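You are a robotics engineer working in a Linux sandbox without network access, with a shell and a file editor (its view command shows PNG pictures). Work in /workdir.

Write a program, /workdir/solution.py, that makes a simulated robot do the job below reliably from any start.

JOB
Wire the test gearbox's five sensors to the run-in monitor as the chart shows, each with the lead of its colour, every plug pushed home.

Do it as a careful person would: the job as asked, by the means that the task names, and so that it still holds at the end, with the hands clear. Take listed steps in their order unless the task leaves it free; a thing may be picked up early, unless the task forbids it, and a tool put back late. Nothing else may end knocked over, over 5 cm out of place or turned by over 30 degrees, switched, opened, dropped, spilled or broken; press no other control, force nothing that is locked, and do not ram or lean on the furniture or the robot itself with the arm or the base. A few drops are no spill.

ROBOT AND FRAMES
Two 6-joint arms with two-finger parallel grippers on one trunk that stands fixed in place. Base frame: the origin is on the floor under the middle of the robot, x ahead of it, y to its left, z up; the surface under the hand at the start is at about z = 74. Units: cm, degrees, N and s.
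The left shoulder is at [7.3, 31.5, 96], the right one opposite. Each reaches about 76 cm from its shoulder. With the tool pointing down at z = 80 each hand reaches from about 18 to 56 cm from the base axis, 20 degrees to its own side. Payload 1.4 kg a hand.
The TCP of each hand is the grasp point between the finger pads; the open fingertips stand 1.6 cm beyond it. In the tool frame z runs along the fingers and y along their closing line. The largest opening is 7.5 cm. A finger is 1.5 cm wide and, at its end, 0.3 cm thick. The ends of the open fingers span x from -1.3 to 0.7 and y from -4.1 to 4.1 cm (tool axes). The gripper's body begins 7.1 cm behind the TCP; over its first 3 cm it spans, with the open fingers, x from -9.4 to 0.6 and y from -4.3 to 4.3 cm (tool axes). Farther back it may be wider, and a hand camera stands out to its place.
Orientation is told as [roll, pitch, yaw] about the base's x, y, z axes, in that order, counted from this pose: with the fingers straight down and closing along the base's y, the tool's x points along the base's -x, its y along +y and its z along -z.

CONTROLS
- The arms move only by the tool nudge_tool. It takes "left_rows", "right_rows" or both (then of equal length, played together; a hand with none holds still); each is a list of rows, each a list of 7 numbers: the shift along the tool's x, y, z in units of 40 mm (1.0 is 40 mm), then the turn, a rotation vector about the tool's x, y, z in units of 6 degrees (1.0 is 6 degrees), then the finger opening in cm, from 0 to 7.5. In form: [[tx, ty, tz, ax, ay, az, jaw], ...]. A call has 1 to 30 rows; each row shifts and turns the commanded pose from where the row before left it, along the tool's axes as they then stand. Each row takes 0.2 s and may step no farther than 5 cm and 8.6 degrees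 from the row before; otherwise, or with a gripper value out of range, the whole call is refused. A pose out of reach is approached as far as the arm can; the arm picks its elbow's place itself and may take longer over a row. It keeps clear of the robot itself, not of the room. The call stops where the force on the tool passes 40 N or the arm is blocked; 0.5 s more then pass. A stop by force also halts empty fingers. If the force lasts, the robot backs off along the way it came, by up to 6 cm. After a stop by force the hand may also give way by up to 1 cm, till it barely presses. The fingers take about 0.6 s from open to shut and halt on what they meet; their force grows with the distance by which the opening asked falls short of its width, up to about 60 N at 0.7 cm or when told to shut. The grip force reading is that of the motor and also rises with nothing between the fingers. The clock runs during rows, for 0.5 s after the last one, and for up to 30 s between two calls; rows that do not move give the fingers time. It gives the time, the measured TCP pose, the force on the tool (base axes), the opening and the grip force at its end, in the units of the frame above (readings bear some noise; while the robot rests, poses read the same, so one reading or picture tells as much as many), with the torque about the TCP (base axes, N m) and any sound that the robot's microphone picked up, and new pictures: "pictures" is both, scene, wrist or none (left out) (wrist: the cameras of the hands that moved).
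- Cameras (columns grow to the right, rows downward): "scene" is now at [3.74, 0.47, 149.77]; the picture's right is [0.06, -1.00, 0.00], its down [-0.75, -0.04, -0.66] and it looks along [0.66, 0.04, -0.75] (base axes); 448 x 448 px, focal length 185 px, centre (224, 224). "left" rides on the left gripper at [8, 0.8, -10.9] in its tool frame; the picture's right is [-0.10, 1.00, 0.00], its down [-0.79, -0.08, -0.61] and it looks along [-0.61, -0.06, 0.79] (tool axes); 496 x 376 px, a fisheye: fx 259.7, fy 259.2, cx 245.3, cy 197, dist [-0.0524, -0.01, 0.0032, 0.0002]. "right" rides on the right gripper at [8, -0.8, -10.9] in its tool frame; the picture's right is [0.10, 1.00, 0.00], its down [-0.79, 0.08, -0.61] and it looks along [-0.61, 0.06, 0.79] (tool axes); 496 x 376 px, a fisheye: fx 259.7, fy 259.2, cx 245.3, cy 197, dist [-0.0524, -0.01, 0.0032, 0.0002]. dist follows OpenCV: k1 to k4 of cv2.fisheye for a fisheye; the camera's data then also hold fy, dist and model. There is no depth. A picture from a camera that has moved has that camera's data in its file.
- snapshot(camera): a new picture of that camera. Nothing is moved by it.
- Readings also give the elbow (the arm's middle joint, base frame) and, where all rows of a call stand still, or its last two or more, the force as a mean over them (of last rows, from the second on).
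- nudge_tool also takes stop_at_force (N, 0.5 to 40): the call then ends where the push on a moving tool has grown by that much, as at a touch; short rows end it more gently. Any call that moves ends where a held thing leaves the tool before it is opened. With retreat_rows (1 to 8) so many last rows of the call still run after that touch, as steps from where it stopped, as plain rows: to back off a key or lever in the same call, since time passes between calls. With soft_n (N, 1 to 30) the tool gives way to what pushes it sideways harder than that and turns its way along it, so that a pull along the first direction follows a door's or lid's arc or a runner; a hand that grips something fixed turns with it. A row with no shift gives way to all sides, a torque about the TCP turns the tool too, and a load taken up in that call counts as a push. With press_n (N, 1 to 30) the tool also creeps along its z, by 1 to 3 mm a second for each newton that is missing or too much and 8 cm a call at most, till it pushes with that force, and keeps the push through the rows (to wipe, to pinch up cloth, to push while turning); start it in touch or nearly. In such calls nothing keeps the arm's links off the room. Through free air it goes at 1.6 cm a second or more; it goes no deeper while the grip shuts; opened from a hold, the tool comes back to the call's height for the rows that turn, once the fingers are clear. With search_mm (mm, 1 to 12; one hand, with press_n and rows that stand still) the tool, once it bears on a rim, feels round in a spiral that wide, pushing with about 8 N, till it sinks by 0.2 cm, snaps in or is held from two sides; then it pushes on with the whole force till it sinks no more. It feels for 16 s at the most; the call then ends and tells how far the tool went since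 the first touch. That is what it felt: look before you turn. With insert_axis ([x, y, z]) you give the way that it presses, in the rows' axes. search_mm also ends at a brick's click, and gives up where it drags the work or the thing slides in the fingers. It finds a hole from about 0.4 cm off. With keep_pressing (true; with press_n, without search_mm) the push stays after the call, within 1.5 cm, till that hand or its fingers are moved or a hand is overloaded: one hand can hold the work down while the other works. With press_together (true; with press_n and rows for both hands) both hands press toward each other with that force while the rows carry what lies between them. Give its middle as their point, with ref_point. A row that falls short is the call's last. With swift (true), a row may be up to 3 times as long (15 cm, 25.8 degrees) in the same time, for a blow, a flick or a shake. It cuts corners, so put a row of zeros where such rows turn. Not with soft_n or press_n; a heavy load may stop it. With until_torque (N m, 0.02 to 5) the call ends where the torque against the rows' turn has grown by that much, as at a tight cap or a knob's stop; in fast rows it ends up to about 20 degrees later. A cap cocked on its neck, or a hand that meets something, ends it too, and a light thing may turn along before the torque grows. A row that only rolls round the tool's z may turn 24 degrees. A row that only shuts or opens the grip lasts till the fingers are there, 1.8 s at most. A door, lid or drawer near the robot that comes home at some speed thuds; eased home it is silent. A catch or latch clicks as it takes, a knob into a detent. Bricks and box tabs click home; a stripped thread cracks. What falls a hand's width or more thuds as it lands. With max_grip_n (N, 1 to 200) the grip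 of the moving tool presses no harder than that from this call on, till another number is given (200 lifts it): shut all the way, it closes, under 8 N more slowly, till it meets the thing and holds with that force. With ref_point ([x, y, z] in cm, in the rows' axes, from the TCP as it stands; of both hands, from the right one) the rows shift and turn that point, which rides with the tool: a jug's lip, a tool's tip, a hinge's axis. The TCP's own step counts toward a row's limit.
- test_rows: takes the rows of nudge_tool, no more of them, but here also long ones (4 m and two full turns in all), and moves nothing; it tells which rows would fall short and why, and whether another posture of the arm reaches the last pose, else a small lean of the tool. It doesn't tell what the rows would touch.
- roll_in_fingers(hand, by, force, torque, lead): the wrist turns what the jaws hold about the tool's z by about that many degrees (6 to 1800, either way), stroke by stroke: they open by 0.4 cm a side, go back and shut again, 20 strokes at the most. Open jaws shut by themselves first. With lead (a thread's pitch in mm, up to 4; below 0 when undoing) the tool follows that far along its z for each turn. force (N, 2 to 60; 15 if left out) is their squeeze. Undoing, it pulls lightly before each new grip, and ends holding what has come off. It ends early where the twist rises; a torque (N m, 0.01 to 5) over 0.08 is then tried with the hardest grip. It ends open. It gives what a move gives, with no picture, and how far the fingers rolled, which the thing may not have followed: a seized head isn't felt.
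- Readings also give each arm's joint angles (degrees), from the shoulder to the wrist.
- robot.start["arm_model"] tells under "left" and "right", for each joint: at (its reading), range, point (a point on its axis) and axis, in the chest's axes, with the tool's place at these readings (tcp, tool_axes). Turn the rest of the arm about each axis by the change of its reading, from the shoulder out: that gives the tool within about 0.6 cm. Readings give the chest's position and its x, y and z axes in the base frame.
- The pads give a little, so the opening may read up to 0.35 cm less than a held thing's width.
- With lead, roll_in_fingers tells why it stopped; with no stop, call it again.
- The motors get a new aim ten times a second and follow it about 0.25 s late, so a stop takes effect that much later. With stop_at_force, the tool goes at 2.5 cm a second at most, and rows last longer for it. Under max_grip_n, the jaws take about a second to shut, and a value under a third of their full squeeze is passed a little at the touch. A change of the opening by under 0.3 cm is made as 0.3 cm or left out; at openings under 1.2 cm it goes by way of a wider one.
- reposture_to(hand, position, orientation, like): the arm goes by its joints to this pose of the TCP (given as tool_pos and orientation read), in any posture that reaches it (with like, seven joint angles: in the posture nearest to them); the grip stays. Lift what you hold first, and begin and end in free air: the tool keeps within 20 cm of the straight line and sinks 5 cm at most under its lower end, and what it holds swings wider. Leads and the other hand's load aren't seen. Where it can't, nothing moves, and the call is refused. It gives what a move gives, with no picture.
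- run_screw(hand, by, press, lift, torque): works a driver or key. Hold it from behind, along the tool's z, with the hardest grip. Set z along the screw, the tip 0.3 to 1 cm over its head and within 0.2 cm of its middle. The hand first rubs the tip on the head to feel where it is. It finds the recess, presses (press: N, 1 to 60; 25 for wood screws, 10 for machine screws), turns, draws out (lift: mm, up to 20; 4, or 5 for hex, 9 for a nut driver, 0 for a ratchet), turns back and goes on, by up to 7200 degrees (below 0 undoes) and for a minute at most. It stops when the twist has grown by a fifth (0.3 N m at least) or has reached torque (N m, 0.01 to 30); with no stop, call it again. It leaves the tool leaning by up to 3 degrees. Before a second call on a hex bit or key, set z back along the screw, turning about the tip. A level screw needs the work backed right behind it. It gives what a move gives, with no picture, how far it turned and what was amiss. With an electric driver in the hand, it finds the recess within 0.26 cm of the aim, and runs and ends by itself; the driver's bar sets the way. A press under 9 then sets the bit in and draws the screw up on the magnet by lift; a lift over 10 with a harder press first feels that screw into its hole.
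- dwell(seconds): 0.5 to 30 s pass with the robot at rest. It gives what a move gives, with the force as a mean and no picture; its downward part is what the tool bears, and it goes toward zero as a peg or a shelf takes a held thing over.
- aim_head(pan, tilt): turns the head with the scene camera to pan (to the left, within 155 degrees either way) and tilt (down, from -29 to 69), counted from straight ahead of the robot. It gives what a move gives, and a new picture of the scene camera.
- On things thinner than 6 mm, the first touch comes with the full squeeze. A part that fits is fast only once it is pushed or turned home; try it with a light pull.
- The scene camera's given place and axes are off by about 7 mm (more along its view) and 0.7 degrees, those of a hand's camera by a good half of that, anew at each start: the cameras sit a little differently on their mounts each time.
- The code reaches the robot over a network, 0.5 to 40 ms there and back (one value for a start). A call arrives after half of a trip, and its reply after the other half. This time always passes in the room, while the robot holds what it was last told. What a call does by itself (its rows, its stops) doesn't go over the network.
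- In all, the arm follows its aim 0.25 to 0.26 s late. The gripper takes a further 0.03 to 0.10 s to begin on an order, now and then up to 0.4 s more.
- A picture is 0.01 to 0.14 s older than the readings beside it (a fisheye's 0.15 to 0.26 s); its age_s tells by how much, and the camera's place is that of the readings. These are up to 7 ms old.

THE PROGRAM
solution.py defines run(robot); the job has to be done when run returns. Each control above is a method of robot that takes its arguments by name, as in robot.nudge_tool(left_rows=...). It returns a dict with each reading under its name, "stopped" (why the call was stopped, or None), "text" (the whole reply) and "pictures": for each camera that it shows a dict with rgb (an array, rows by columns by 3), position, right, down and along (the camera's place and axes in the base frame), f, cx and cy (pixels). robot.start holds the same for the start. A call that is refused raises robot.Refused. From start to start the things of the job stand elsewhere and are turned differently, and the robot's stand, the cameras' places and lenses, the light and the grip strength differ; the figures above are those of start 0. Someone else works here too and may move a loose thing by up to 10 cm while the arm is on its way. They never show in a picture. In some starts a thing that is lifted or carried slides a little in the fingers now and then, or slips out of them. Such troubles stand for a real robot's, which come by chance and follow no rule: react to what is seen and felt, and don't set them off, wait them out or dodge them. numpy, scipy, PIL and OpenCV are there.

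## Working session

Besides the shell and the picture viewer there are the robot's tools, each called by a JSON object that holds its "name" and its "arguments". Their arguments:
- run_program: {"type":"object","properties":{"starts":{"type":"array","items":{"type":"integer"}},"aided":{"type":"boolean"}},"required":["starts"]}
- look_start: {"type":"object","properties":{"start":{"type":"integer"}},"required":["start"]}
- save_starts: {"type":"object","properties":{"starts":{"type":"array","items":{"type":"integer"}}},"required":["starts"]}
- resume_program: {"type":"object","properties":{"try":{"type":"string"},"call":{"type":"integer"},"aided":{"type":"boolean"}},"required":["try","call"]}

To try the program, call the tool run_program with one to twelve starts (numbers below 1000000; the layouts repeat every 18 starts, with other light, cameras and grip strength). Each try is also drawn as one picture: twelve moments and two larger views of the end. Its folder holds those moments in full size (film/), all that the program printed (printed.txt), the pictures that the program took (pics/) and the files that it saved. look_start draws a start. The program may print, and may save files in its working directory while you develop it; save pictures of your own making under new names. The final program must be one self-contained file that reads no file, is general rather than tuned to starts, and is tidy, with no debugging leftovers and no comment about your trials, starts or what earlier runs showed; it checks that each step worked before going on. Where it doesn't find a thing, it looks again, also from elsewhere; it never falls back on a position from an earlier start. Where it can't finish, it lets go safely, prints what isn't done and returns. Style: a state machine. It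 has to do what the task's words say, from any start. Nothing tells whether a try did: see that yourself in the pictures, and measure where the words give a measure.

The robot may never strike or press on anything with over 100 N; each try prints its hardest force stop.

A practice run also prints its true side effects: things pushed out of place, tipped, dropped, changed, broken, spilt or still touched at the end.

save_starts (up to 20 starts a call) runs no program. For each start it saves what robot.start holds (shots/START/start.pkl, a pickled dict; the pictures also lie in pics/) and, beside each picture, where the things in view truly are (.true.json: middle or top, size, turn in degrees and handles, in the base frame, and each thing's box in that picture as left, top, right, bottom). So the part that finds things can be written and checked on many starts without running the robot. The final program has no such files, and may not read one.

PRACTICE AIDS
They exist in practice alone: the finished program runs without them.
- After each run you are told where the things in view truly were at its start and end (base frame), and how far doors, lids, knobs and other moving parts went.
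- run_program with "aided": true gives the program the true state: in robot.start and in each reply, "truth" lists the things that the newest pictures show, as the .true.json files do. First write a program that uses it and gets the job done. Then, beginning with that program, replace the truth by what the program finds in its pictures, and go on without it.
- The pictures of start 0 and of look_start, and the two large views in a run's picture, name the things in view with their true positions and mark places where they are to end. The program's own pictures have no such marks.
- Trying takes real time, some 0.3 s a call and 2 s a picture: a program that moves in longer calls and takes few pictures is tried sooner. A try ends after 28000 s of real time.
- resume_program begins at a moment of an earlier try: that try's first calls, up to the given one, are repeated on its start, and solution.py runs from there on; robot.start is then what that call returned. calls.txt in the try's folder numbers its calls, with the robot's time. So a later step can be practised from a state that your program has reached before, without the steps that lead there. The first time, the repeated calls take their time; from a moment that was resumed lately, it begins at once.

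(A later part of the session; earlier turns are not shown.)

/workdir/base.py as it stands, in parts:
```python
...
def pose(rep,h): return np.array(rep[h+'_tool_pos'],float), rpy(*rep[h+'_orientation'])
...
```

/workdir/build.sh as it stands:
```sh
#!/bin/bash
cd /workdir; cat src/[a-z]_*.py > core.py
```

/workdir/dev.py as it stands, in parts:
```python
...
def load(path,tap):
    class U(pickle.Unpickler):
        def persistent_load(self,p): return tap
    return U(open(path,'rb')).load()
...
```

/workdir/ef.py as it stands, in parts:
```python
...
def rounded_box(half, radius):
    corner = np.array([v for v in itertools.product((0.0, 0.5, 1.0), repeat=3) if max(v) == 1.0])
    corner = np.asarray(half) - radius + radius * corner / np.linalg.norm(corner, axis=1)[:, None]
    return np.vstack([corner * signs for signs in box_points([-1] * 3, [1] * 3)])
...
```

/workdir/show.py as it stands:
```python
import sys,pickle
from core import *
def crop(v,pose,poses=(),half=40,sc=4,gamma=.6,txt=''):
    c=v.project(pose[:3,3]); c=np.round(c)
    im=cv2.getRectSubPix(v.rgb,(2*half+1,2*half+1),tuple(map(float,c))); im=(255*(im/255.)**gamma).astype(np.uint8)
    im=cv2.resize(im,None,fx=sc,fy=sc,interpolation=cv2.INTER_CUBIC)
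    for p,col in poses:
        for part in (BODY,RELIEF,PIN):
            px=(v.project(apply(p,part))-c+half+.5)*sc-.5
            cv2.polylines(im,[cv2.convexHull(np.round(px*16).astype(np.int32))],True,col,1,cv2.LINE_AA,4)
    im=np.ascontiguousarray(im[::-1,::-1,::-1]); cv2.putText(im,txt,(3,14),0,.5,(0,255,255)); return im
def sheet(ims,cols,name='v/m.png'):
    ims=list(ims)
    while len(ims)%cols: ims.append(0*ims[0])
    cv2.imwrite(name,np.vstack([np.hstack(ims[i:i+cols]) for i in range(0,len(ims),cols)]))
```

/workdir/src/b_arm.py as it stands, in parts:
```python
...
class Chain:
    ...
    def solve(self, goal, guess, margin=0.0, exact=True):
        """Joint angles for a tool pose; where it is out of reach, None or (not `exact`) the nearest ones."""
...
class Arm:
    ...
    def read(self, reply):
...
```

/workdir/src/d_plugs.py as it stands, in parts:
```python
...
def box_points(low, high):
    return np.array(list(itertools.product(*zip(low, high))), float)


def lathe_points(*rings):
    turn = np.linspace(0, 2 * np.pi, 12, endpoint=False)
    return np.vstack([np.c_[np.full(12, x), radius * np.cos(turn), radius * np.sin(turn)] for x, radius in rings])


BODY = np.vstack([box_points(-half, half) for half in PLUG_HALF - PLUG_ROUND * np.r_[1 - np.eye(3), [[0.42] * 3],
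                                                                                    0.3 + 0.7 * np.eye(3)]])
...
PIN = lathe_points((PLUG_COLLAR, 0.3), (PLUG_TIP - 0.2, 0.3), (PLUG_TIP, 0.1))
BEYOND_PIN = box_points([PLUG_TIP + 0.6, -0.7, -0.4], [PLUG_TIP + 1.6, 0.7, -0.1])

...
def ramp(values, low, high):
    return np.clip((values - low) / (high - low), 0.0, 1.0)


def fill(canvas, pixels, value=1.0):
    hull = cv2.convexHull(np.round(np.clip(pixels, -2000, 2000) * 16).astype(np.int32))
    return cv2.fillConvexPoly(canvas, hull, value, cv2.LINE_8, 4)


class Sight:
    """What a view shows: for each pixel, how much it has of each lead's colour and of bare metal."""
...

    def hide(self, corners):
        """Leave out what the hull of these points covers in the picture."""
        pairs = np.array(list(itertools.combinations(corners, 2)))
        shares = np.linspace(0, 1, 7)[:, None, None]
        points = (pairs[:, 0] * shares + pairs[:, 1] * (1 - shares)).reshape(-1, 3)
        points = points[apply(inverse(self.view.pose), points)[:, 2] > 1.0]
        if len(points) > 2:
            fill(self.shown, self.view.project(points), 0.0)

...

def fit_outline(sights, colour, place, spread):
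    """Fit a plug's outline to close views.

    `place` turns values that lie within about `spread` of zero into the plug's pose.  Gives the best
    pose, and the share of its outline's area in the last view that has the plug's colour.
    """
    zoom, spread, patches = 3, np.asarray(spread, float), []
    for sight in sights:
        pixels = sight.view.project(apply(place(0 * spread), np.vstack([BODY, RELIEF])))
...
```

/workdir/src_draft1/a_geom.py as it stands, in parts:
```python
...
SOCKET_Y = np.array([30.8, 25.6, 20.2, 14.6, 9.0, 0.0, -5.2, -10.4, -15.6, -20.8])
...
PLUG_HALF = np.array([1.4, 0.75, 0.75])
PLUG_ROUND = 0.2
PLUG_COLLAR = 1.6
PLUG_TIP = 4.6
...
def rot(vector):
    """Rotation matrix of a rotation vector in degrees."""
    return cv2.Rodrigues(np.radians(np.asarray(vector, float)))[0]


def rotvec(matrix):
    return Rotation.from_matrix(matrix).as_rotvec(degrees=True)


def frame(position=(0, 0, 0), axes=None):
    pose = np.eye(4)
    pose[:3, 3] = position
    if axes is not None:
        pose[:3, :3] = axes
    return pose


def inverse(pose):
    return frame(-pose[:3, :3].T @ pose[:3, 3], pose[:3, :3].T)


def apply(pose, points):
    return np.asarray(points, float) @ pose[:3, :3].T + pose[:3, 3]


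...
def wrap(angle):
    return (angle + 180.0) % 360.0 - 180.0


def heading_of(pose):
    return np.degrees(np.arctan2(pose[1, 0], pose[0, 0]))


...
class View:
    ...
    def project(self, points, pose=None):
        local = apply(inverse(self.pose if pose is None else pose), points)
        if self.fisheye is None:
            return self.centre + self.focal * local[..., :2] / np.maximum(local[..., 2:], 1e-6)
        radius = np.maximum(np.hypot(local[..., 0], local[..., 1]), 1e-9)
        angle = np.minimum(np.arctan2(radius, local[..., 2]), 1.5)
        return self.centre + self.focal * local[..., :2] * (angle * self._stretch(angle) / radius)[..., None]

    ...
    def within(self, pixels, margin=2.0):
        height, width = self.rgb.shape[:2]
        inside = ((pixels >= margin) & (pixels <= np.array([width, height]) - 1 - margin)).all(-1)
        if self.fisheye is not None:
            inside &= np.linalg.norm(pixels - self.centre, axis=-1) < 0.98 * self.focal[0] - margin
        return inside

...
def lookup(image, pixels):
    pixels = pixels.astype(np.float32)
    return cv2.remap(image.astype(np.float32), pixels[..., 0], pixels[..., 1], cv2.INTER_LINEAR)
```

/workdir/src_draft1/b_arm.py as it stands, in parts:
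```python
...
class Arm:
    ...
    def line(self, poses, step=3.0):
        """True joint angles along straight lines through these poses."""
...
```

View /workdir/v/m.png

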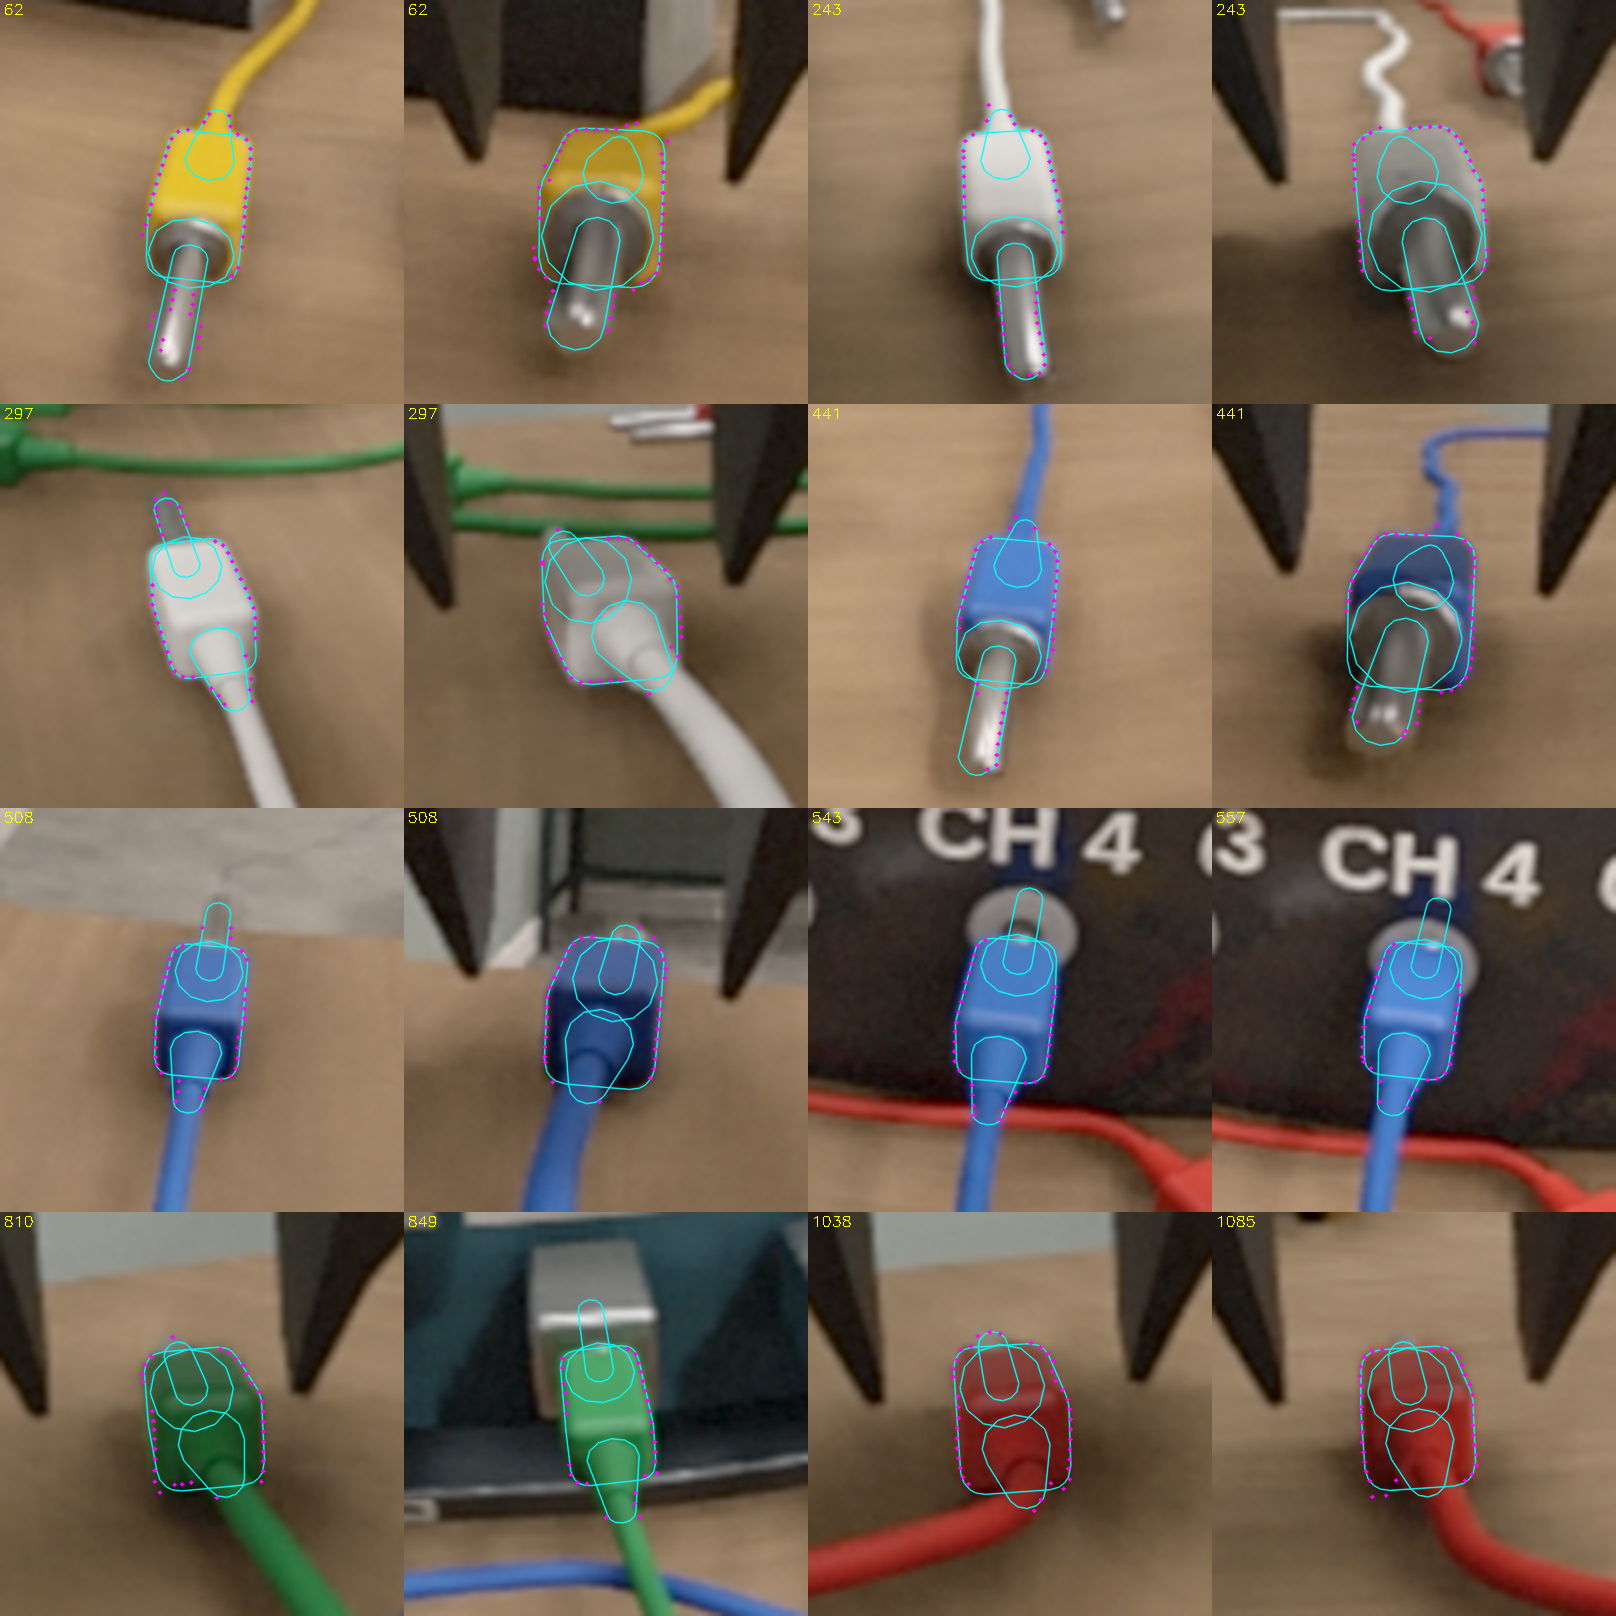

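```bash
cd /workdir; python - <<'E'
s=open('src/d_plugs.py').read()
a=s.index('BODY = np.vstack'); b=s.index('BEYOND_PIN')
s=s[:a]+'''def rounded_box(low, high, radius):
    ways = np.array([way for way in itertools.product((-1.0, -0.5, 0.0, 0.5, 1.0), repeat=3) if np.abs(way).max() == 1])
    ways = ways / np.linalg.norm(ways, axis=1)[:, None]
    middle = (np.array(low) + high) / 2
    return np.array([corner + radius * way for corner in box_points(np.add(low, radius), np.subtract(high, radius))
                     for way in ways if ((corner - middle) * way >= 0).all()])


BODY = rounded_box([-1.41, -0.73, -0.73], [1.48, 0.73, 0.73], 0.3)
RELIEF = lathe_points((-1.4, 0.45), (-2.8, 0.25))
COLLAR = lathe_points((1.4, 0.65), (PLUG_COLLAR, 0.65))
PIN = lathe_points((PLUG_COLLAR, 0.3), (PLUG_TIP - 0.2, 0.3), (PLUG_TIP, 0.1))
'''+s[b:]
a=s.index('def fit_outline')
s=s[:a]+'''def body_outline(view, pose):
    """Points of the plug where its body's outline runs in a view, and the outward normals in the picture."""
    body, *others = [view.project(apply(pose, part)).astype(np.float32) for part in (BODY, RELIEF, COLLAR, PIN)]
    ring = cv2.convexHull(body, returnPoints=False)[:, 0]
    ring = np.r_[ring, ring[0]]
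    run = np.r_[0.0, np.cumsum(np.linalg.norm(np.diff(body[ring], axis=0), axis=1))]

    def spaced(values, shift=0.0):
        stations = (np.linspace(0.0, run[-1], 64, endpoint=False) + shift) % run[-1]
        return np.stack([np.interp(stations, run, column) for column in values[ring].T], -1)

    along = spaced(body, 1.0) - spaced(body, -1.0)
    normals = np.c_[along[:, 1], -along[:, 0]] / np.maximum(np.linalg.norm(along, axis=1), 1e-6)[:, None]
    hulls = [cv2.convexHull(other) for other in others]
    free = [all(cv2.pointPolygonTest(hull, tuple(pixel), True) < -0.5 for hull in hulls) for pixel in spaced(body)]
    return spaced(BODY)[free], normals[free]


def find_edges(rgb, own, pixels, normals, reach):
    """The pixels, along these normals, at which a plug's colour ends, and how clear each such edge is."""
    offsets = np.arange(-reach - 3.0, reach + 3.01, 0.5)
    lines = pixels[:, None] + offsets[:, None] * normals[:, None]
    sideways = (normals[:, ::-1] * [1, -1])[:, None]
    colours = np.mean([lookup(rgb, lines + shift * sideways) for shift in (-1.2, 0.0, 1.2)], 0)
    slope = 2.0 * np.linalg.norm(ndimage.gaussian_filter1d(colours, 1.4, axis=1, order=1), axis=2)
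    ending = np.clip(-14.0 * ndimage.gaussian_filter1d(lookup(own, lines), 3.0, axis=1, order=1), 0.0, 1.0)
    peak = (slope >= np.roll(slope, 1, 1)) & (slope > np.roll(slope, -1, 1)) & (np.abs(offsets) <= reach)
    clear = peak * ending * slope / (slope + 4.0)
    rows, best = np.arange(len(pixels)), (clear * np.exp(-0.5 * (offsets / reach) ** 2)).argmax(1).clip(1, None)
    before, at, after = (slope[rows, best + shift] for shift in (-1, 0, 1))
    offset = offsets[best] + 0.25 * peak[rows, best] * (after - before) / np.maximum(2 * at - before - after, 1e-3)
    return pixels + offset[:, None] * normals, clear[rows, best]


def nudged(pose, values):
    """A pose shifted (cm) and turned (degrees) in its own frame."""
    return pose @ frame(values[:3], rot(values[3:]))


def trace_plug(sight, colour, pose, covariance):
    """Fit a plug's body to the edges in a close view, starting from a pose that is known to this covariance.

    Gives the new pose and covariance, and the share of the outline that is seen where it should be.
    """
    view, root = sight.view, np.linalg.cholesky(covariance)
    rgb, own = view.rgb.astype(np.float32), sight.own(colour, pose)

    def pixels_at(values, points):
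        return view.project(apply(nudged(pose, root @ values), points))

    def slopes(values, points, normals):
        here = pixels_at(values, points)
        return np.array([((pixels_at(values + 1e-3 * e, points) - here) * normals).sum(1) for e in np.eye(6)]).T * 1e3

    def fit(values):
        for reach in (8.0, 6.0, 4.0, 2.5, 2.5):
            points, normals = body_outline(view, nudged(pose, root @ values))
            if len(points) < 12:
                return -1.0, 0.0, values, np.eye(6)
            edges, clear = find_edges(rgb, own, pixels_at(values, points), normals, reach)
            slope = slopes(values, points, normals)
            for _ in range(3):
                error = ((pixels_at(values, points) - edges) * normals).sum(1)
                weight = clear / (1.0 + (error / (0.3 * reach)) ** 2) ** 2 / (0.3 * reach) ** 2
                normal = slope.T @ (slope * weight[:, None]) + np.eye(6)
                values = values - np.linalg.solve(normal, slope.T @ (weight * error) + values)
        share = np.mean(ramp(clear, 0.05, 0.3) * (1.0 - ramp(np.abs(error), 0.7, 1.7)))
        return share - 0.01 * values @ values, share, values, normal

    points, normals = body_outline(view, pose)
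    if len(points) < 12 or not view.within(view.project(pose[:3, 3]), 10.0):
        return pose, covariance, 0.0
    ways = np.linalg.svd(slopes(np.zeros(6), points, normals), full_matrices=False)[2]
    starts = [np.zeros(6), *ways[:2], *-ways[:2], 2.0 * ways[0], -2.0 * ways[0]]
    _, share, values, normal = max(map(fit, starts), key=lambda result: result[0])
    return nudged(pose, root @ values), root @ np.linalg.inv(normal) @ root.T, share
'''
s=s.replace('''    def hide(self, corners):''','''    def own(self, colour, pose):
        """The map of a colour; white is judged against the light on a plug at this pose."""
        inside = fill(np.zeros(self.light.shape, np.uint8), self.view.project(apply(pose, BODY)), 1) > 0
        if colour != "white" or not inside.any():
            return self.maps[colour]
        return self.grey * ramp(self.light - np.percentile((self.light * self.grey)[inside], 65), -0.9, -0.2)

    def hide(self, corners):''')
open('src/d_plugs.py','w').write(s)
s=open('src/a_geom.py').read()
s=s.replace('PLUG_ROUND = 0.2\n','').replace("image.astype(np.float32), pixels[..., 0]","image.astype(np.float32, copy=False), pixels[..., 0]")
open('src/a_geom.py','w').write(s)
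s=open('show.py').read()
s=s.replace('for part in (BODY,RELIEF,PIN):','for part in (BODY,PIN):')
open('show.py','w').write(s)
E
./build.sh; cat > v3.py <<'E'
import sys,time; sys.path.insert(0,'/workdir')
from show import *
np.set_printoptions(precision=2,suppress=True,linewidth=200)
D=pickle.load(open(f'data/022_start0.pkl','rb'))
ims={'low':[],'aim':[],'seat':[]}; C=(0,255,255)
def rel(a,b): c=inverse(a)@b; return np.r_[c[:3,3],rotvec(c[:3,:3])]
for d in D:
    v=d['views'][-1]; t0=time.time()
    T=[t for t in v.truth if t['name']==d['colour']+' plug'] if d['colour'] else []
    if d['tag']=='low':
        p=d['seen']; t=min(T,key=lambda t:np.linalg.norm(t['centre']-p[:3,3])); a,b=map(Sight,d['views'])
        q1,c1,s1=trace_plug(a,d['colour'],p,np.diag(np.array([.8,.4,.6,4,5,5])**2))
        q,c,s=trace_plug(b,d['colour'],q1,c1+np.diag(np.array([.12,.12,.12,1,1,1])**2))
        print('low',d['n'],d['colour'],d['forward'],f'{s1:.2f} {s:.2f}',rel(p,q1),rel(p,q),np.sqrt(np.diag(c))[[0,4,5]],'T',t['centre'][2],t['tilt'],round(wrap(heading_of(q)-t['yaw']+90)),round(time.time()-t0,2))
        ims['low'].append(crop(b.view,q,[(q,C)],half=45,sc=3,txt=f"{d['n']} {s:.2f}"))
    if d['tag']=='aim':
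        p=d['tool']@d['held']; t=min(T,key=lambda t:np.linalg.norm(t['centre']-p[:3,3]))
        q,c,s=trace_plug(Sight(v),d['colour'],p,np.diag(np.array([.4,.05,.3,.7,8,.7])**2))
        print('aim',d['n'],d['colour'],f'{s:.2f}',rel(p,q),np.sqrt(np.diag(c))[[0,2,4]],'centre',apply(q,[1.6,0,0])-t['centre'],'tilt',round(90+np.degrees(np.arcsin(q[2,0])),1),t['tilt'],d['width'])
        ims['aim'].append(crop(v,q,[(q,C)],half=45,sc=3,txt=f"{d['n']} {s:.2f}"))
    if d['tag']=='seat':
        h=d['stand']@frame([-1.6,SOCKET_Y[d['socket']],5]); t=min(T,key=lambda t:np.linalg.norm(t['centre']-h[:3,3]))
        q,c,s=trace_plug(Sight(v),d['colour'],h@frame([-.6,0,0]),np.diag(np.array([.8,.1,.06,15,1,1])**2))
        print('seat',d['n'],d['colour'],f'{s:.2f}',rel(h,q),round(t['centre'][0]-48,2))
        ims['seat'].append(crop(v,q,[(q,C)],half=45,sc=3,txt=f"{d['n']} {s:.2f}"))
sheet(ims['low'][5:],6); sheet(ims['aim']+ims['seat'],6,'v/m2.png')
E
python v3.py
```

```text
low 62 yellow False 0.88 0.69 [ 0.26  0.01 -0.02  0.5  -0.83  1.81] [ 0.07 -0.08 -0.25  2.9   0.78  1.12] [0.2  1.67 0.66] T 74.7 90 -1 0.13
low 79 yellow False 0.88 0.67 [ 0.1  -0.01 -0.12  0.82 -0.26  2.16] [-0.08 -0.13 -0.29  2.23  0.89  1.69] [0.15 1.22 0.65] T 74.7 90 0 0.13
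low 96 yellow False 0.90 0.66 [ 0.16  0.01 -0.13  0.39 -0.75  1.  ] [ 0.06 -0.11 -0.3   1.94  0.48  1.16] [0.16 1.23 0.75] T 74.7 90 0 0.12
low 113 yellow False 0.89 0.76 [ 0.15 -0.   -0.1  -0.14 -0.97  2.06] [ 0.06 -0.14 -0.29  1.66  0.57  2.22] [0.14 1.28 0.61] T 74.7 90 -1 0.12
low 243 white False 0.76 0.80 [ 0.34  0.04  0.11  1.01 -0.88  0.52] [ 0.49  0.01  0.12  0.67 -0.43  0.51] [0.17 1.64 0.67] T 74.7 90 -1 0.12
low 261 white False 0.70 0.74 [ 0.67 -0.    0.21  0.29 -1.62  0.55] [ 0.8  -0.17  0.11  1.01 -1.58  0.88] [0.13 1.18 0.62] T 74.7 90 -1 0.12
low 274 white False 0.75 0.82 [ 0.34  0.02  0.03 -2.72  0.57  0.29] [ 0.73 -0.09  0.23 -0.84 -0.67 -0.03] [0.12 1.34 0.6 ] T 74.7 90 -1 0.13
low 297 white True 0.95 0.95 [-0.22  0.04  0.08  2.47  2.3  -0.94] [-0.33 -0.08 -0.03  3.35  1.41 -0.69] [0.14 1.03 0.7 ] T 74.7 90 178 0.12
aim 311 white 0.75 [-0.13 -0.03  0.18  0.14 -1.42  0.09] [0.2  0.05 1.37] centre [ 0.37 -0.08  0.04] tilt 91.3 91 1.4
seat 337 white 0.87 [-0.61  0.04  0.01  3.35 -0.06  0.24] -0.6
seat 341 white 0.87 [-0.61  0.03  0.02  2.51 -0.02  0.33] -0.6
seat 351 white 0.89 [-0.1   0.03  0.02  1.58 -0.16  0.22] 0.0
low 361 white False 0.91 0.77 [-0.21  0.03 -0.13 -0.92 -1.99 -1.75] [-0.29  0.26 -0.24 -0.93 -0.84 -1.95] [0.15 1.34 0.64] T 74.7 90 -9 0.13
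low 391 white True 0.90 0.65 [-1.47 -0.11  0.84 -6.34  2.44 -0.18] [-1.71 -0.27  1.15 -5.05  1.22  0.52] [0.16 1.3  0.66] T 76.3 90 170 0.13
aim 400 white 0.68 [-0.51 -0.04  0.22  0.15 -2.07  0.56] [0.2  0.03 0.97] centre [-0.03 -0.19  0.08] tilt 89.6 89 1.43
seat 413 white 0.24 [ 0.26 -0.09  0.01 -3.13  0.01  0.05] -3.4
low 424 blue False 0.86 0.79 [ 0.51  0.01  0.06  1.94 -1.25  0.74] [ 0.49 -0.01 -0.17  3.02  0.23  0.78] [0.16 1.37 0.65] T 74.7 90 0 0.13
low 441 blue False 0.86 0.75 [ 0.43  0.    0.06  1.63 -1.24  0.38] [ 0.45 -0.06 -0.18  2.94 -0.44  0.87] [0.17 1.42 0.6 ] T 74.7 90 0 0.12
low 464 blue True 0.94 0.86 [ 0.28  0.07 -0.2  -0.74  2.62 -0.53] [ 0.3   0.05 -0.33 -1.24  1.64 -0.83] [0.16 1.16 0.77] T 74.7 90 -180 0.13
low 485 blue False 0.86 0.53 [ 1.5   0.16  0.98  5.67 -0.54  1.67] [1.46 0.36 1.14 4.12 0.62 0.95] [0.13 1.79 0.71] T 75.2 72 104 0.12
low 508 blue True 1.00 0.87 [ 0.35  0.03 -0.26 -0.61  0.17 -0.43] [ 0.33 -0.1  -0.18  0.71 -0.71 -0.01] [0.17 1.67 0.61] T 74.7 90 179 0.12
aim 522 blue 0.93 [-0.24  0.08  0.14 -0.05 -3.11  0.19] [0.15 0.04 1.1 ] centre [-0.24 -0.17  0.06] tilt 93.3 92 1.4
seat 543 blue 0.97 [-1.06 -0.01 -0.   -1.89  0.24  0.  ] -1.0
seat 547 blue 1.00 [-1.08 -0.01 -0.   -1.11  0.25 -0.21] -1.0
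seat 557 blue 0.96 [-0.06 -0.02 -0.   -2.13  0.19  0.17] 0.0
low 567 blue False 0.79 0.77 [-0.13 -0.06 -0.59 -2.56 -0.72 -0.59] [-0.17  0.04 -0.65 -2.01 -1.77 -0.13] [0.21 1.66 0.76] T 74.7 90 -24 0.12
low 584 blue True 0.99 0.94 [ 0.32  0.06 -0.2   4.84  1.15  0.06] [ 0.29  0.02 -0.25  8.61 -0.89 -0.01] [0.13 1.24 0.53] T 74.9 90 -1 0.13
aim 593 blue 0.85 [-0.36  0.1   0.4  -0.11  0.48 -0.25] [0.14 0.03 0.95] centre [ 0.23 -0.18  0.  ] tilt 90.6 92 1.4
seat 660 blue 0.81 [-1.2  -0.11 -0.    2.75  0.14 -1.33] -1.2
seat 665 blue 0.96 [-1.25 -0.03  0.01 20.61 -0.07  0.33] -1.2
seat 675 blue 0.92 [-1.08 -0.01 -0.02  1.81  0.25 -0.37] -1.1
seat 679 blue 0.90 [-1.07 -0.01 -0.02  0.83  0.24 -0.1 ] -1.1
seat 689 blue 0.81 [-0.06  0.01 -0.01  1.93  0.07 -0.18] 0.0
low 699 green False 0.52 0.51 [ 0.25  0.1  -0.18 -0.33 -1.37 -2.17] [ 0.21  0.22 -0.25 -2.83 -1.16 -0.94] [0.24 1.94 0.93] T 74.7 90 6 0.12
low 722 green False 0.60 0.47 [ 0.17  0.17 -0.29  0.27 -1.72 -1.8 ] [ 0.01  0.31 -0.36 -0.75 -1.62 -1.28] [0.25 2.15 0.98] T 74.7 90 4 0.12
low 738 green False 0.50 0.46 [ 0.65  0.    0.12 -0.05 -1.59 -1.2 ] [ 0.33  0.1  -0.23  0.04 -3.54 -0.58] [0.23 2.16 0.85] T 74.7 90 3 0.12
low 753 green False 0.50 0.40 [ 0.35  0.03 -0.05 -0.66 -0.8  -0.61] [ 0.17  0.05 -0.27 -1.98 -2.59 -0.2 ] [0.23 2.02 0.88] T 74.7 90 6 0.13
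low 769 green False 0.65 0.45 [ 0.39  0.11 -0.19 -0.62 -1.2  -2.5 ] [ 0.26  0.2  -0.32 -1.48 -0.43 -1.28] [0.24 1.8  0.9 ] T 74.7 90 6 0.12
low 787 green False 0.48 0.54 [ 0.28 -0.15 -0.01 -1.08 -0.22  4.46] [ 0.06 -0.11 -0.37 -0.72 -2.09  2.44] [0.18 2.24 0.98] T 74.7 90 -4 0.13
low 810 green True 1.00 0.79 [ 0.39 -0.03 -0.23  0.67  2.   -0.18] [ 0.39 -0.13 -0.18  0.61  2.53  0.42] [0.19 1.26 0.7 ] T 74.8 90 7 0.13
aim 824 green 0.66 [ 0.02 -0.02  0.16  0.08 -3.97 -0.01] [0.22 0.06 1.46] centre [ 0.53 -0.17 -0.06] tilt 95.2 94 1.4
seat 835 green 0.95 [-1.28  0.06 -0.01  3.96  0.11  0.04] -1.3
seat 839 green 0.94 [-1.29  0.03 -0.01  2.67  0.13  0.01] -1.3
seat 849 green 0.84 [-0.02  0.01 -0.02 -0.71  0.19 -0.13] 0.0
low 859 green True 1.00 0.78 [ 0.35  0.   -0.17  1.75  6.02 -1.02] [ 0.3  -0.16 -0.11  0.96  6.14 -1.09] [0.12 0.94 0.65] T 74.7 83 -2 0.13
aim 867 green 0.84 [-0.29 -0.01  0.27 -0.1   7.83  0.75] [0.16 0.03 0.64] centre [ 0.1  -0.11 -0.  ] tilt 79.7 80 1.4
seat 880 green 0.00 [-0.6  0.   0.   0.   0.   0. ] -7.1
low 893 green True 0.86 0.26 [-0.02  0.09  0.09 -0.42  4.21 -1.23] [-0.12  0.09  0.24 -1.11  4.72 -1.53] [0.25 2.71 1.29] T 74.9 78 -99 0.13
low 908 green True 0.97 0.55 [-0.34 -0.02  0.25 -3.05  7.32 -0.78] [-0.65 -0.13  0.48 -2.36 10.67 -0.31] [0.15 0.7  1.09] T 74.9 78 -102 0.13
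low 920 green True 0.74 0.48 [ 0.01  0.04 -0.01  0.35  5.03 -3.42] [-0.53  0.34  0.48 -1.22 10.2  -5.22] [0.17 0.99 0.77] T 74.9 78 -101 0.13
low 932 green True 0.75 0.33 [ 0.08  0.04 -0.04 -0.24  5.66 -1.57] [-0.38  0.29  0.45 -1.89  8.41 -3.34] [0.23 1.67 1.12] T 74.9 78 -101 0.13
low 944 green True 0.80 0.60 [ 0.    0.06  0.03  0.04  5.45 -1.33] [-0.67  0.36  0.5  -2.87 10.54 -2.99] [0.13 0.65 1.22] T 74.9 78 -100 0.13
aim 952 green 0.58 [-0.25 -0.04  0.28  0.01  6.39  0.02] [0.24 0.05 0.99] centre [ 0.81 -0.14  0.  ] tilt 83.3 78 1.4
seat 965 green 0.00 [-0.6  -0.    0.   -0.13  0.   -0.  ] -2.6
low 978 green True 0.40 0.16 [-0.55  0.04  0.12 -2.58  0.4   2.12] [-0.81 -0.01  0.24 -2.01 -0.16  1.97] [0.3  4.12 1.53] T 74.9 77 -36 0.12
low 990 green True 0.48 0.00 [-0.01  0.04  0.08 -1.64  0.11  1.7 ] [-0.02  0.05  0.09 -1.64  0.19  1.69] [0.31 3.67 1.56] T 74.9 77 -38 0.13
low 1011 red False 0.84 0.79 [ 0.2   0.05 -0.19 -0.18 -1.77  0.16] [ 0.43 -0.23 -0.26 -0.35 -0.63  0.2 ] [0.13 1.17 0.53] T 74.7 90 -1 0.13
low 1038 red True 0.93 0.75 [ 0.51  0.   -0.33  0.7   1.28  0.39] [ 0.42 -0.   -0.18  1.29  0.12  0.3 ] [0.16 1.76 0.67] T 74.7 90 178 0.13
aim 1052 red 0.87 [ 0.21 -0.02  0.12  0.1  -2.37 -0.1 ] [0.18 0.05 1.32] centre [ 0.59 -0.17 -0.05] tilt 93.1 92 1.4
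seat 1061 red 0.95 [-0.37  0.01  0.01 -0.27  0.05 -0.3 ] -0.3
seat 1065 red 0.99 [-0.31  0.   -0.01  3.61  0.21 -0.38] -0.3
seat 1075 red 0.87 [-0.15  0.01  0.    2.46  0.   -0.06] 0.0
low 1085 red True 0.88 0.89 [ 0.44 -0.02 -0.26  1.85  2.33 -1.09] [ 0.31 -0.11 -0.21  1.27  2.27 -0.93] [0.13 1.14 0.63] T 74.8 90 153 0.13
aim 1091 red 0.92 [-0.19 -0.02 -0.04 -0.04  0.33  0.26] [0.17 0.04 1.03] centre [-0.14 -0.14  0.09] tilt 90.2 91 1.4
seat 1113 red 0.95 [-0.04  0.06  0.01  6.61 -0.07 -0.2 ] 0.0
```

View /workdir/v/m.png

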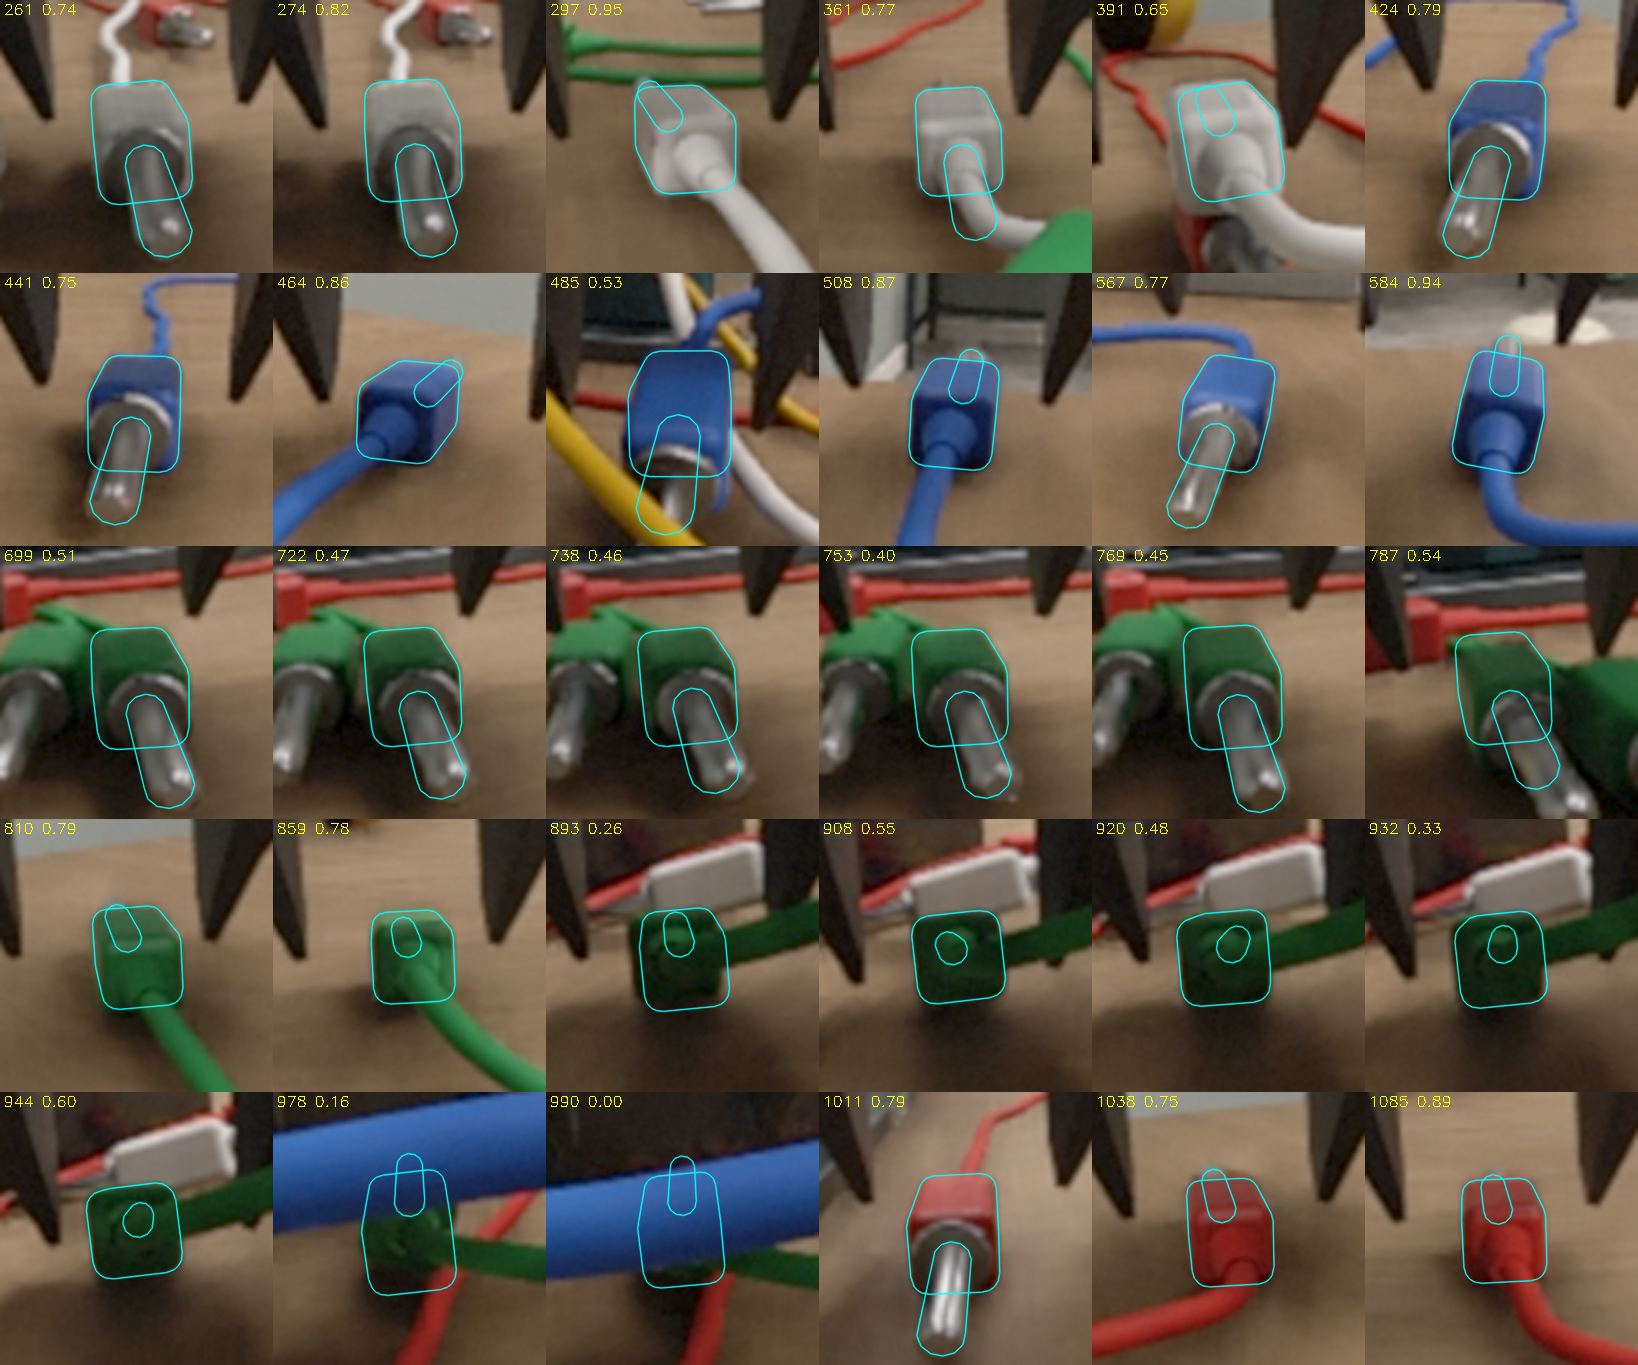

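View /workdir/v/m2.png

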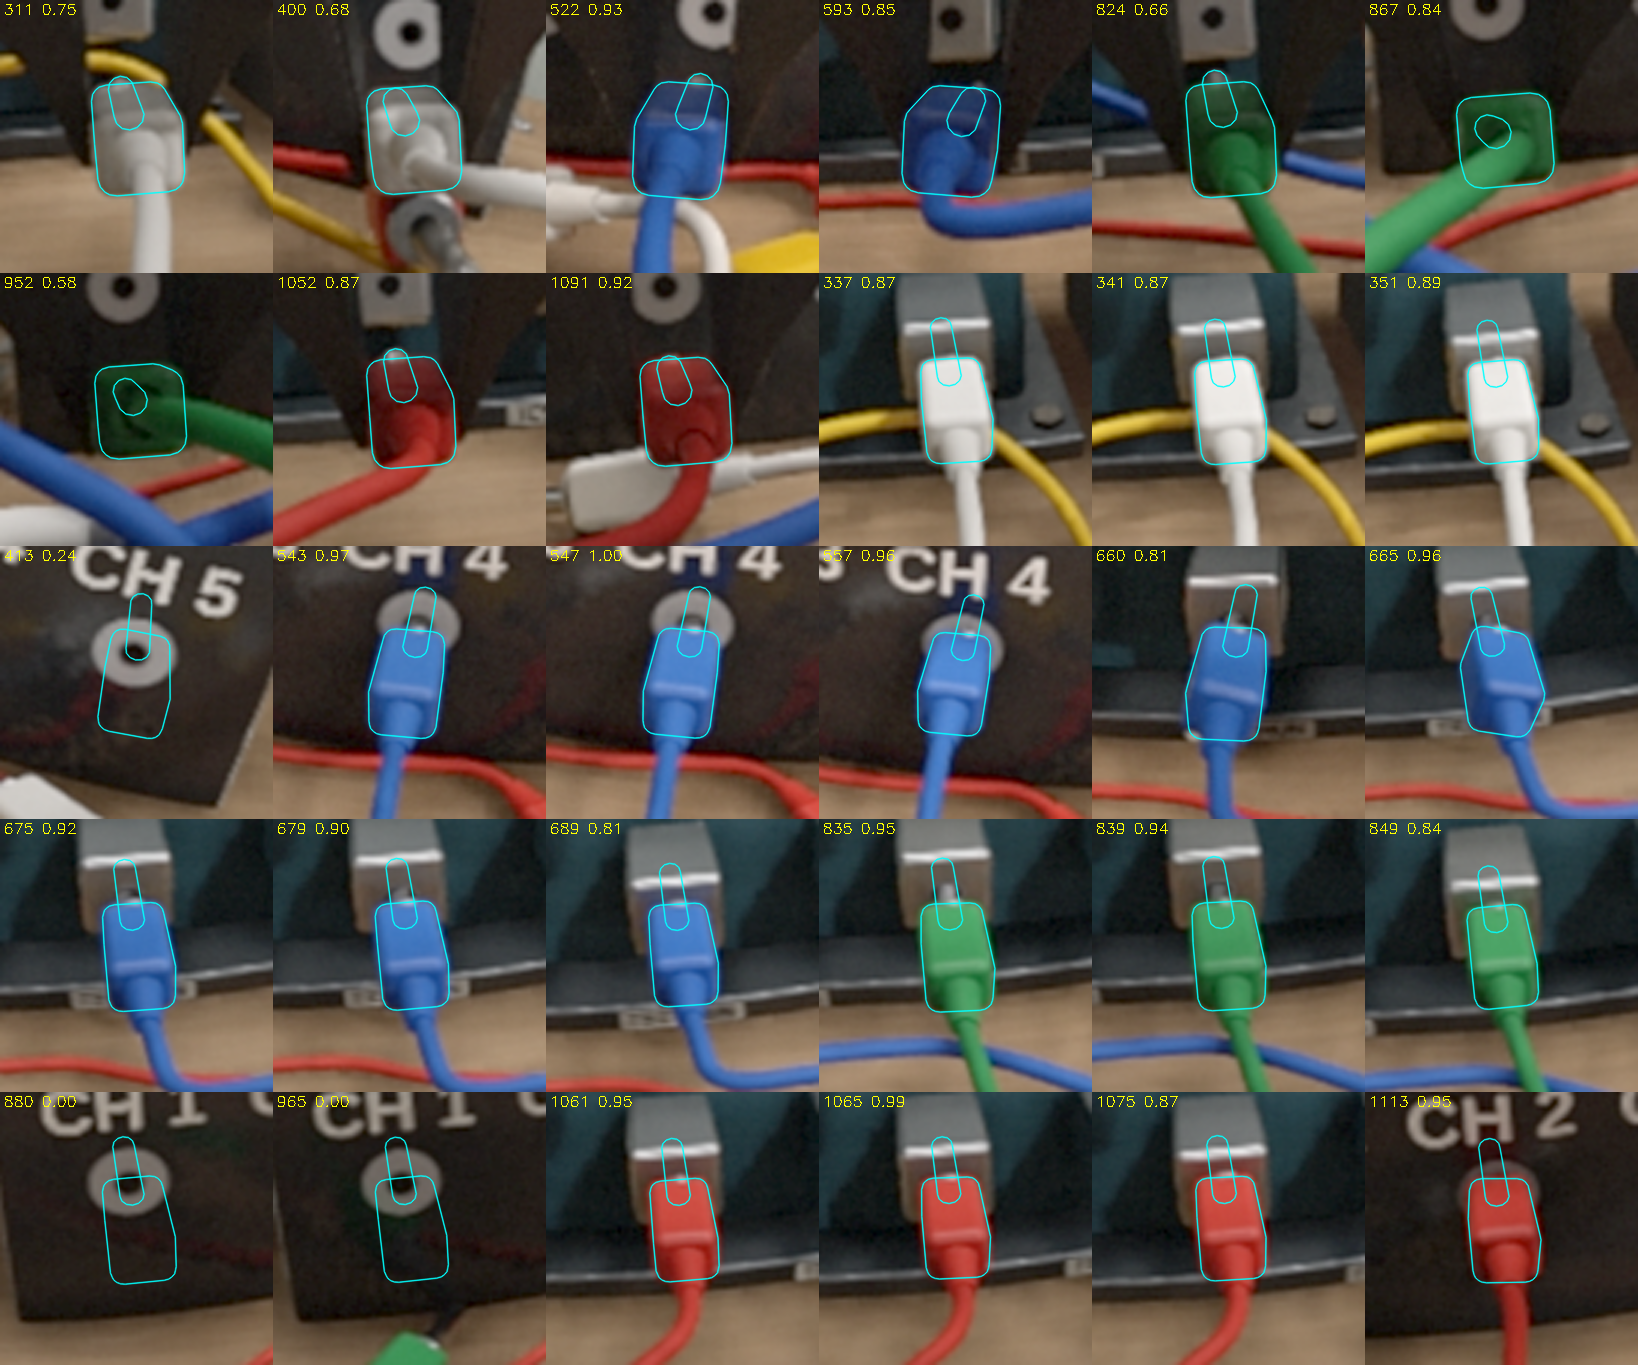

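```bash
cd /workdir; cat > v4.py <<'E'
import json,glob,numpy as np,cv2
from show import sheet
COL=dict(yellow=(0,220,220),red=(0,0,220),blue=(220,80,0),green=(0,160,0),white=(120,120,120))
ims=[]
for s in range(18):
    T={}
    for f in glob.glob(f'shots/{s}/**/*.true.json',recursive=True):
        j=json.load(open(f)); j=j if isinstance(j,list) else j.get('things',j)
        for t in j: T[(t['name'],tuple(t.get('centre',())))]=t
    im=np.full((260,560,3),255,np.uint8); P=lambda x,y:(int((68-y)*4),int((90-x)*4))
    for t in T.values():
        n=t['name']; c=n.split()[0]
        if n.endswith('lead'): cv2.polylines(im,[np.array([P(*p[:2]) for p in t['corners']])],True,COL[c],1)
        elif n.endswith('plug'):
            a=np.radians(t['yaw']-90); d=np.array([np.cos(a),np.sin(a)])*3; p=np.array(t['centre'][:2]); cv2.line(im,P(*(p-d)),P(*(p+d)),COL[c],4)
        elif 'centre' in t: cv2.circle(im,P(*t['centre'][:2]),3,(0,0,0),-1)
    for y in range(-60,61,10): cv2.putText(im,str(y),(P(0,y)[0]-8,255),0,.3,(0,0,0))
    for x in (30,40,50,60): cv2.putText(im,str(x),(2,P(x,0)[1]+3),0,.3,(0,0,0))
    cv2.putText(im,str(s),(270,20),0,.6,(0,0,0)); cv2.rectangle(im,(0,0),(559,259),(0,0,0)); ims.append(im)
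sheet(ims,3)
print(sorted({k[0] for k in T}))
E
python v4.py
```

```text
['blue lead', 'blue plug', 'green lead', 'green plug', 'red lead', 'red plug', 'white lead', 'white plug', 'yellow lead', 'yellow plug']
```

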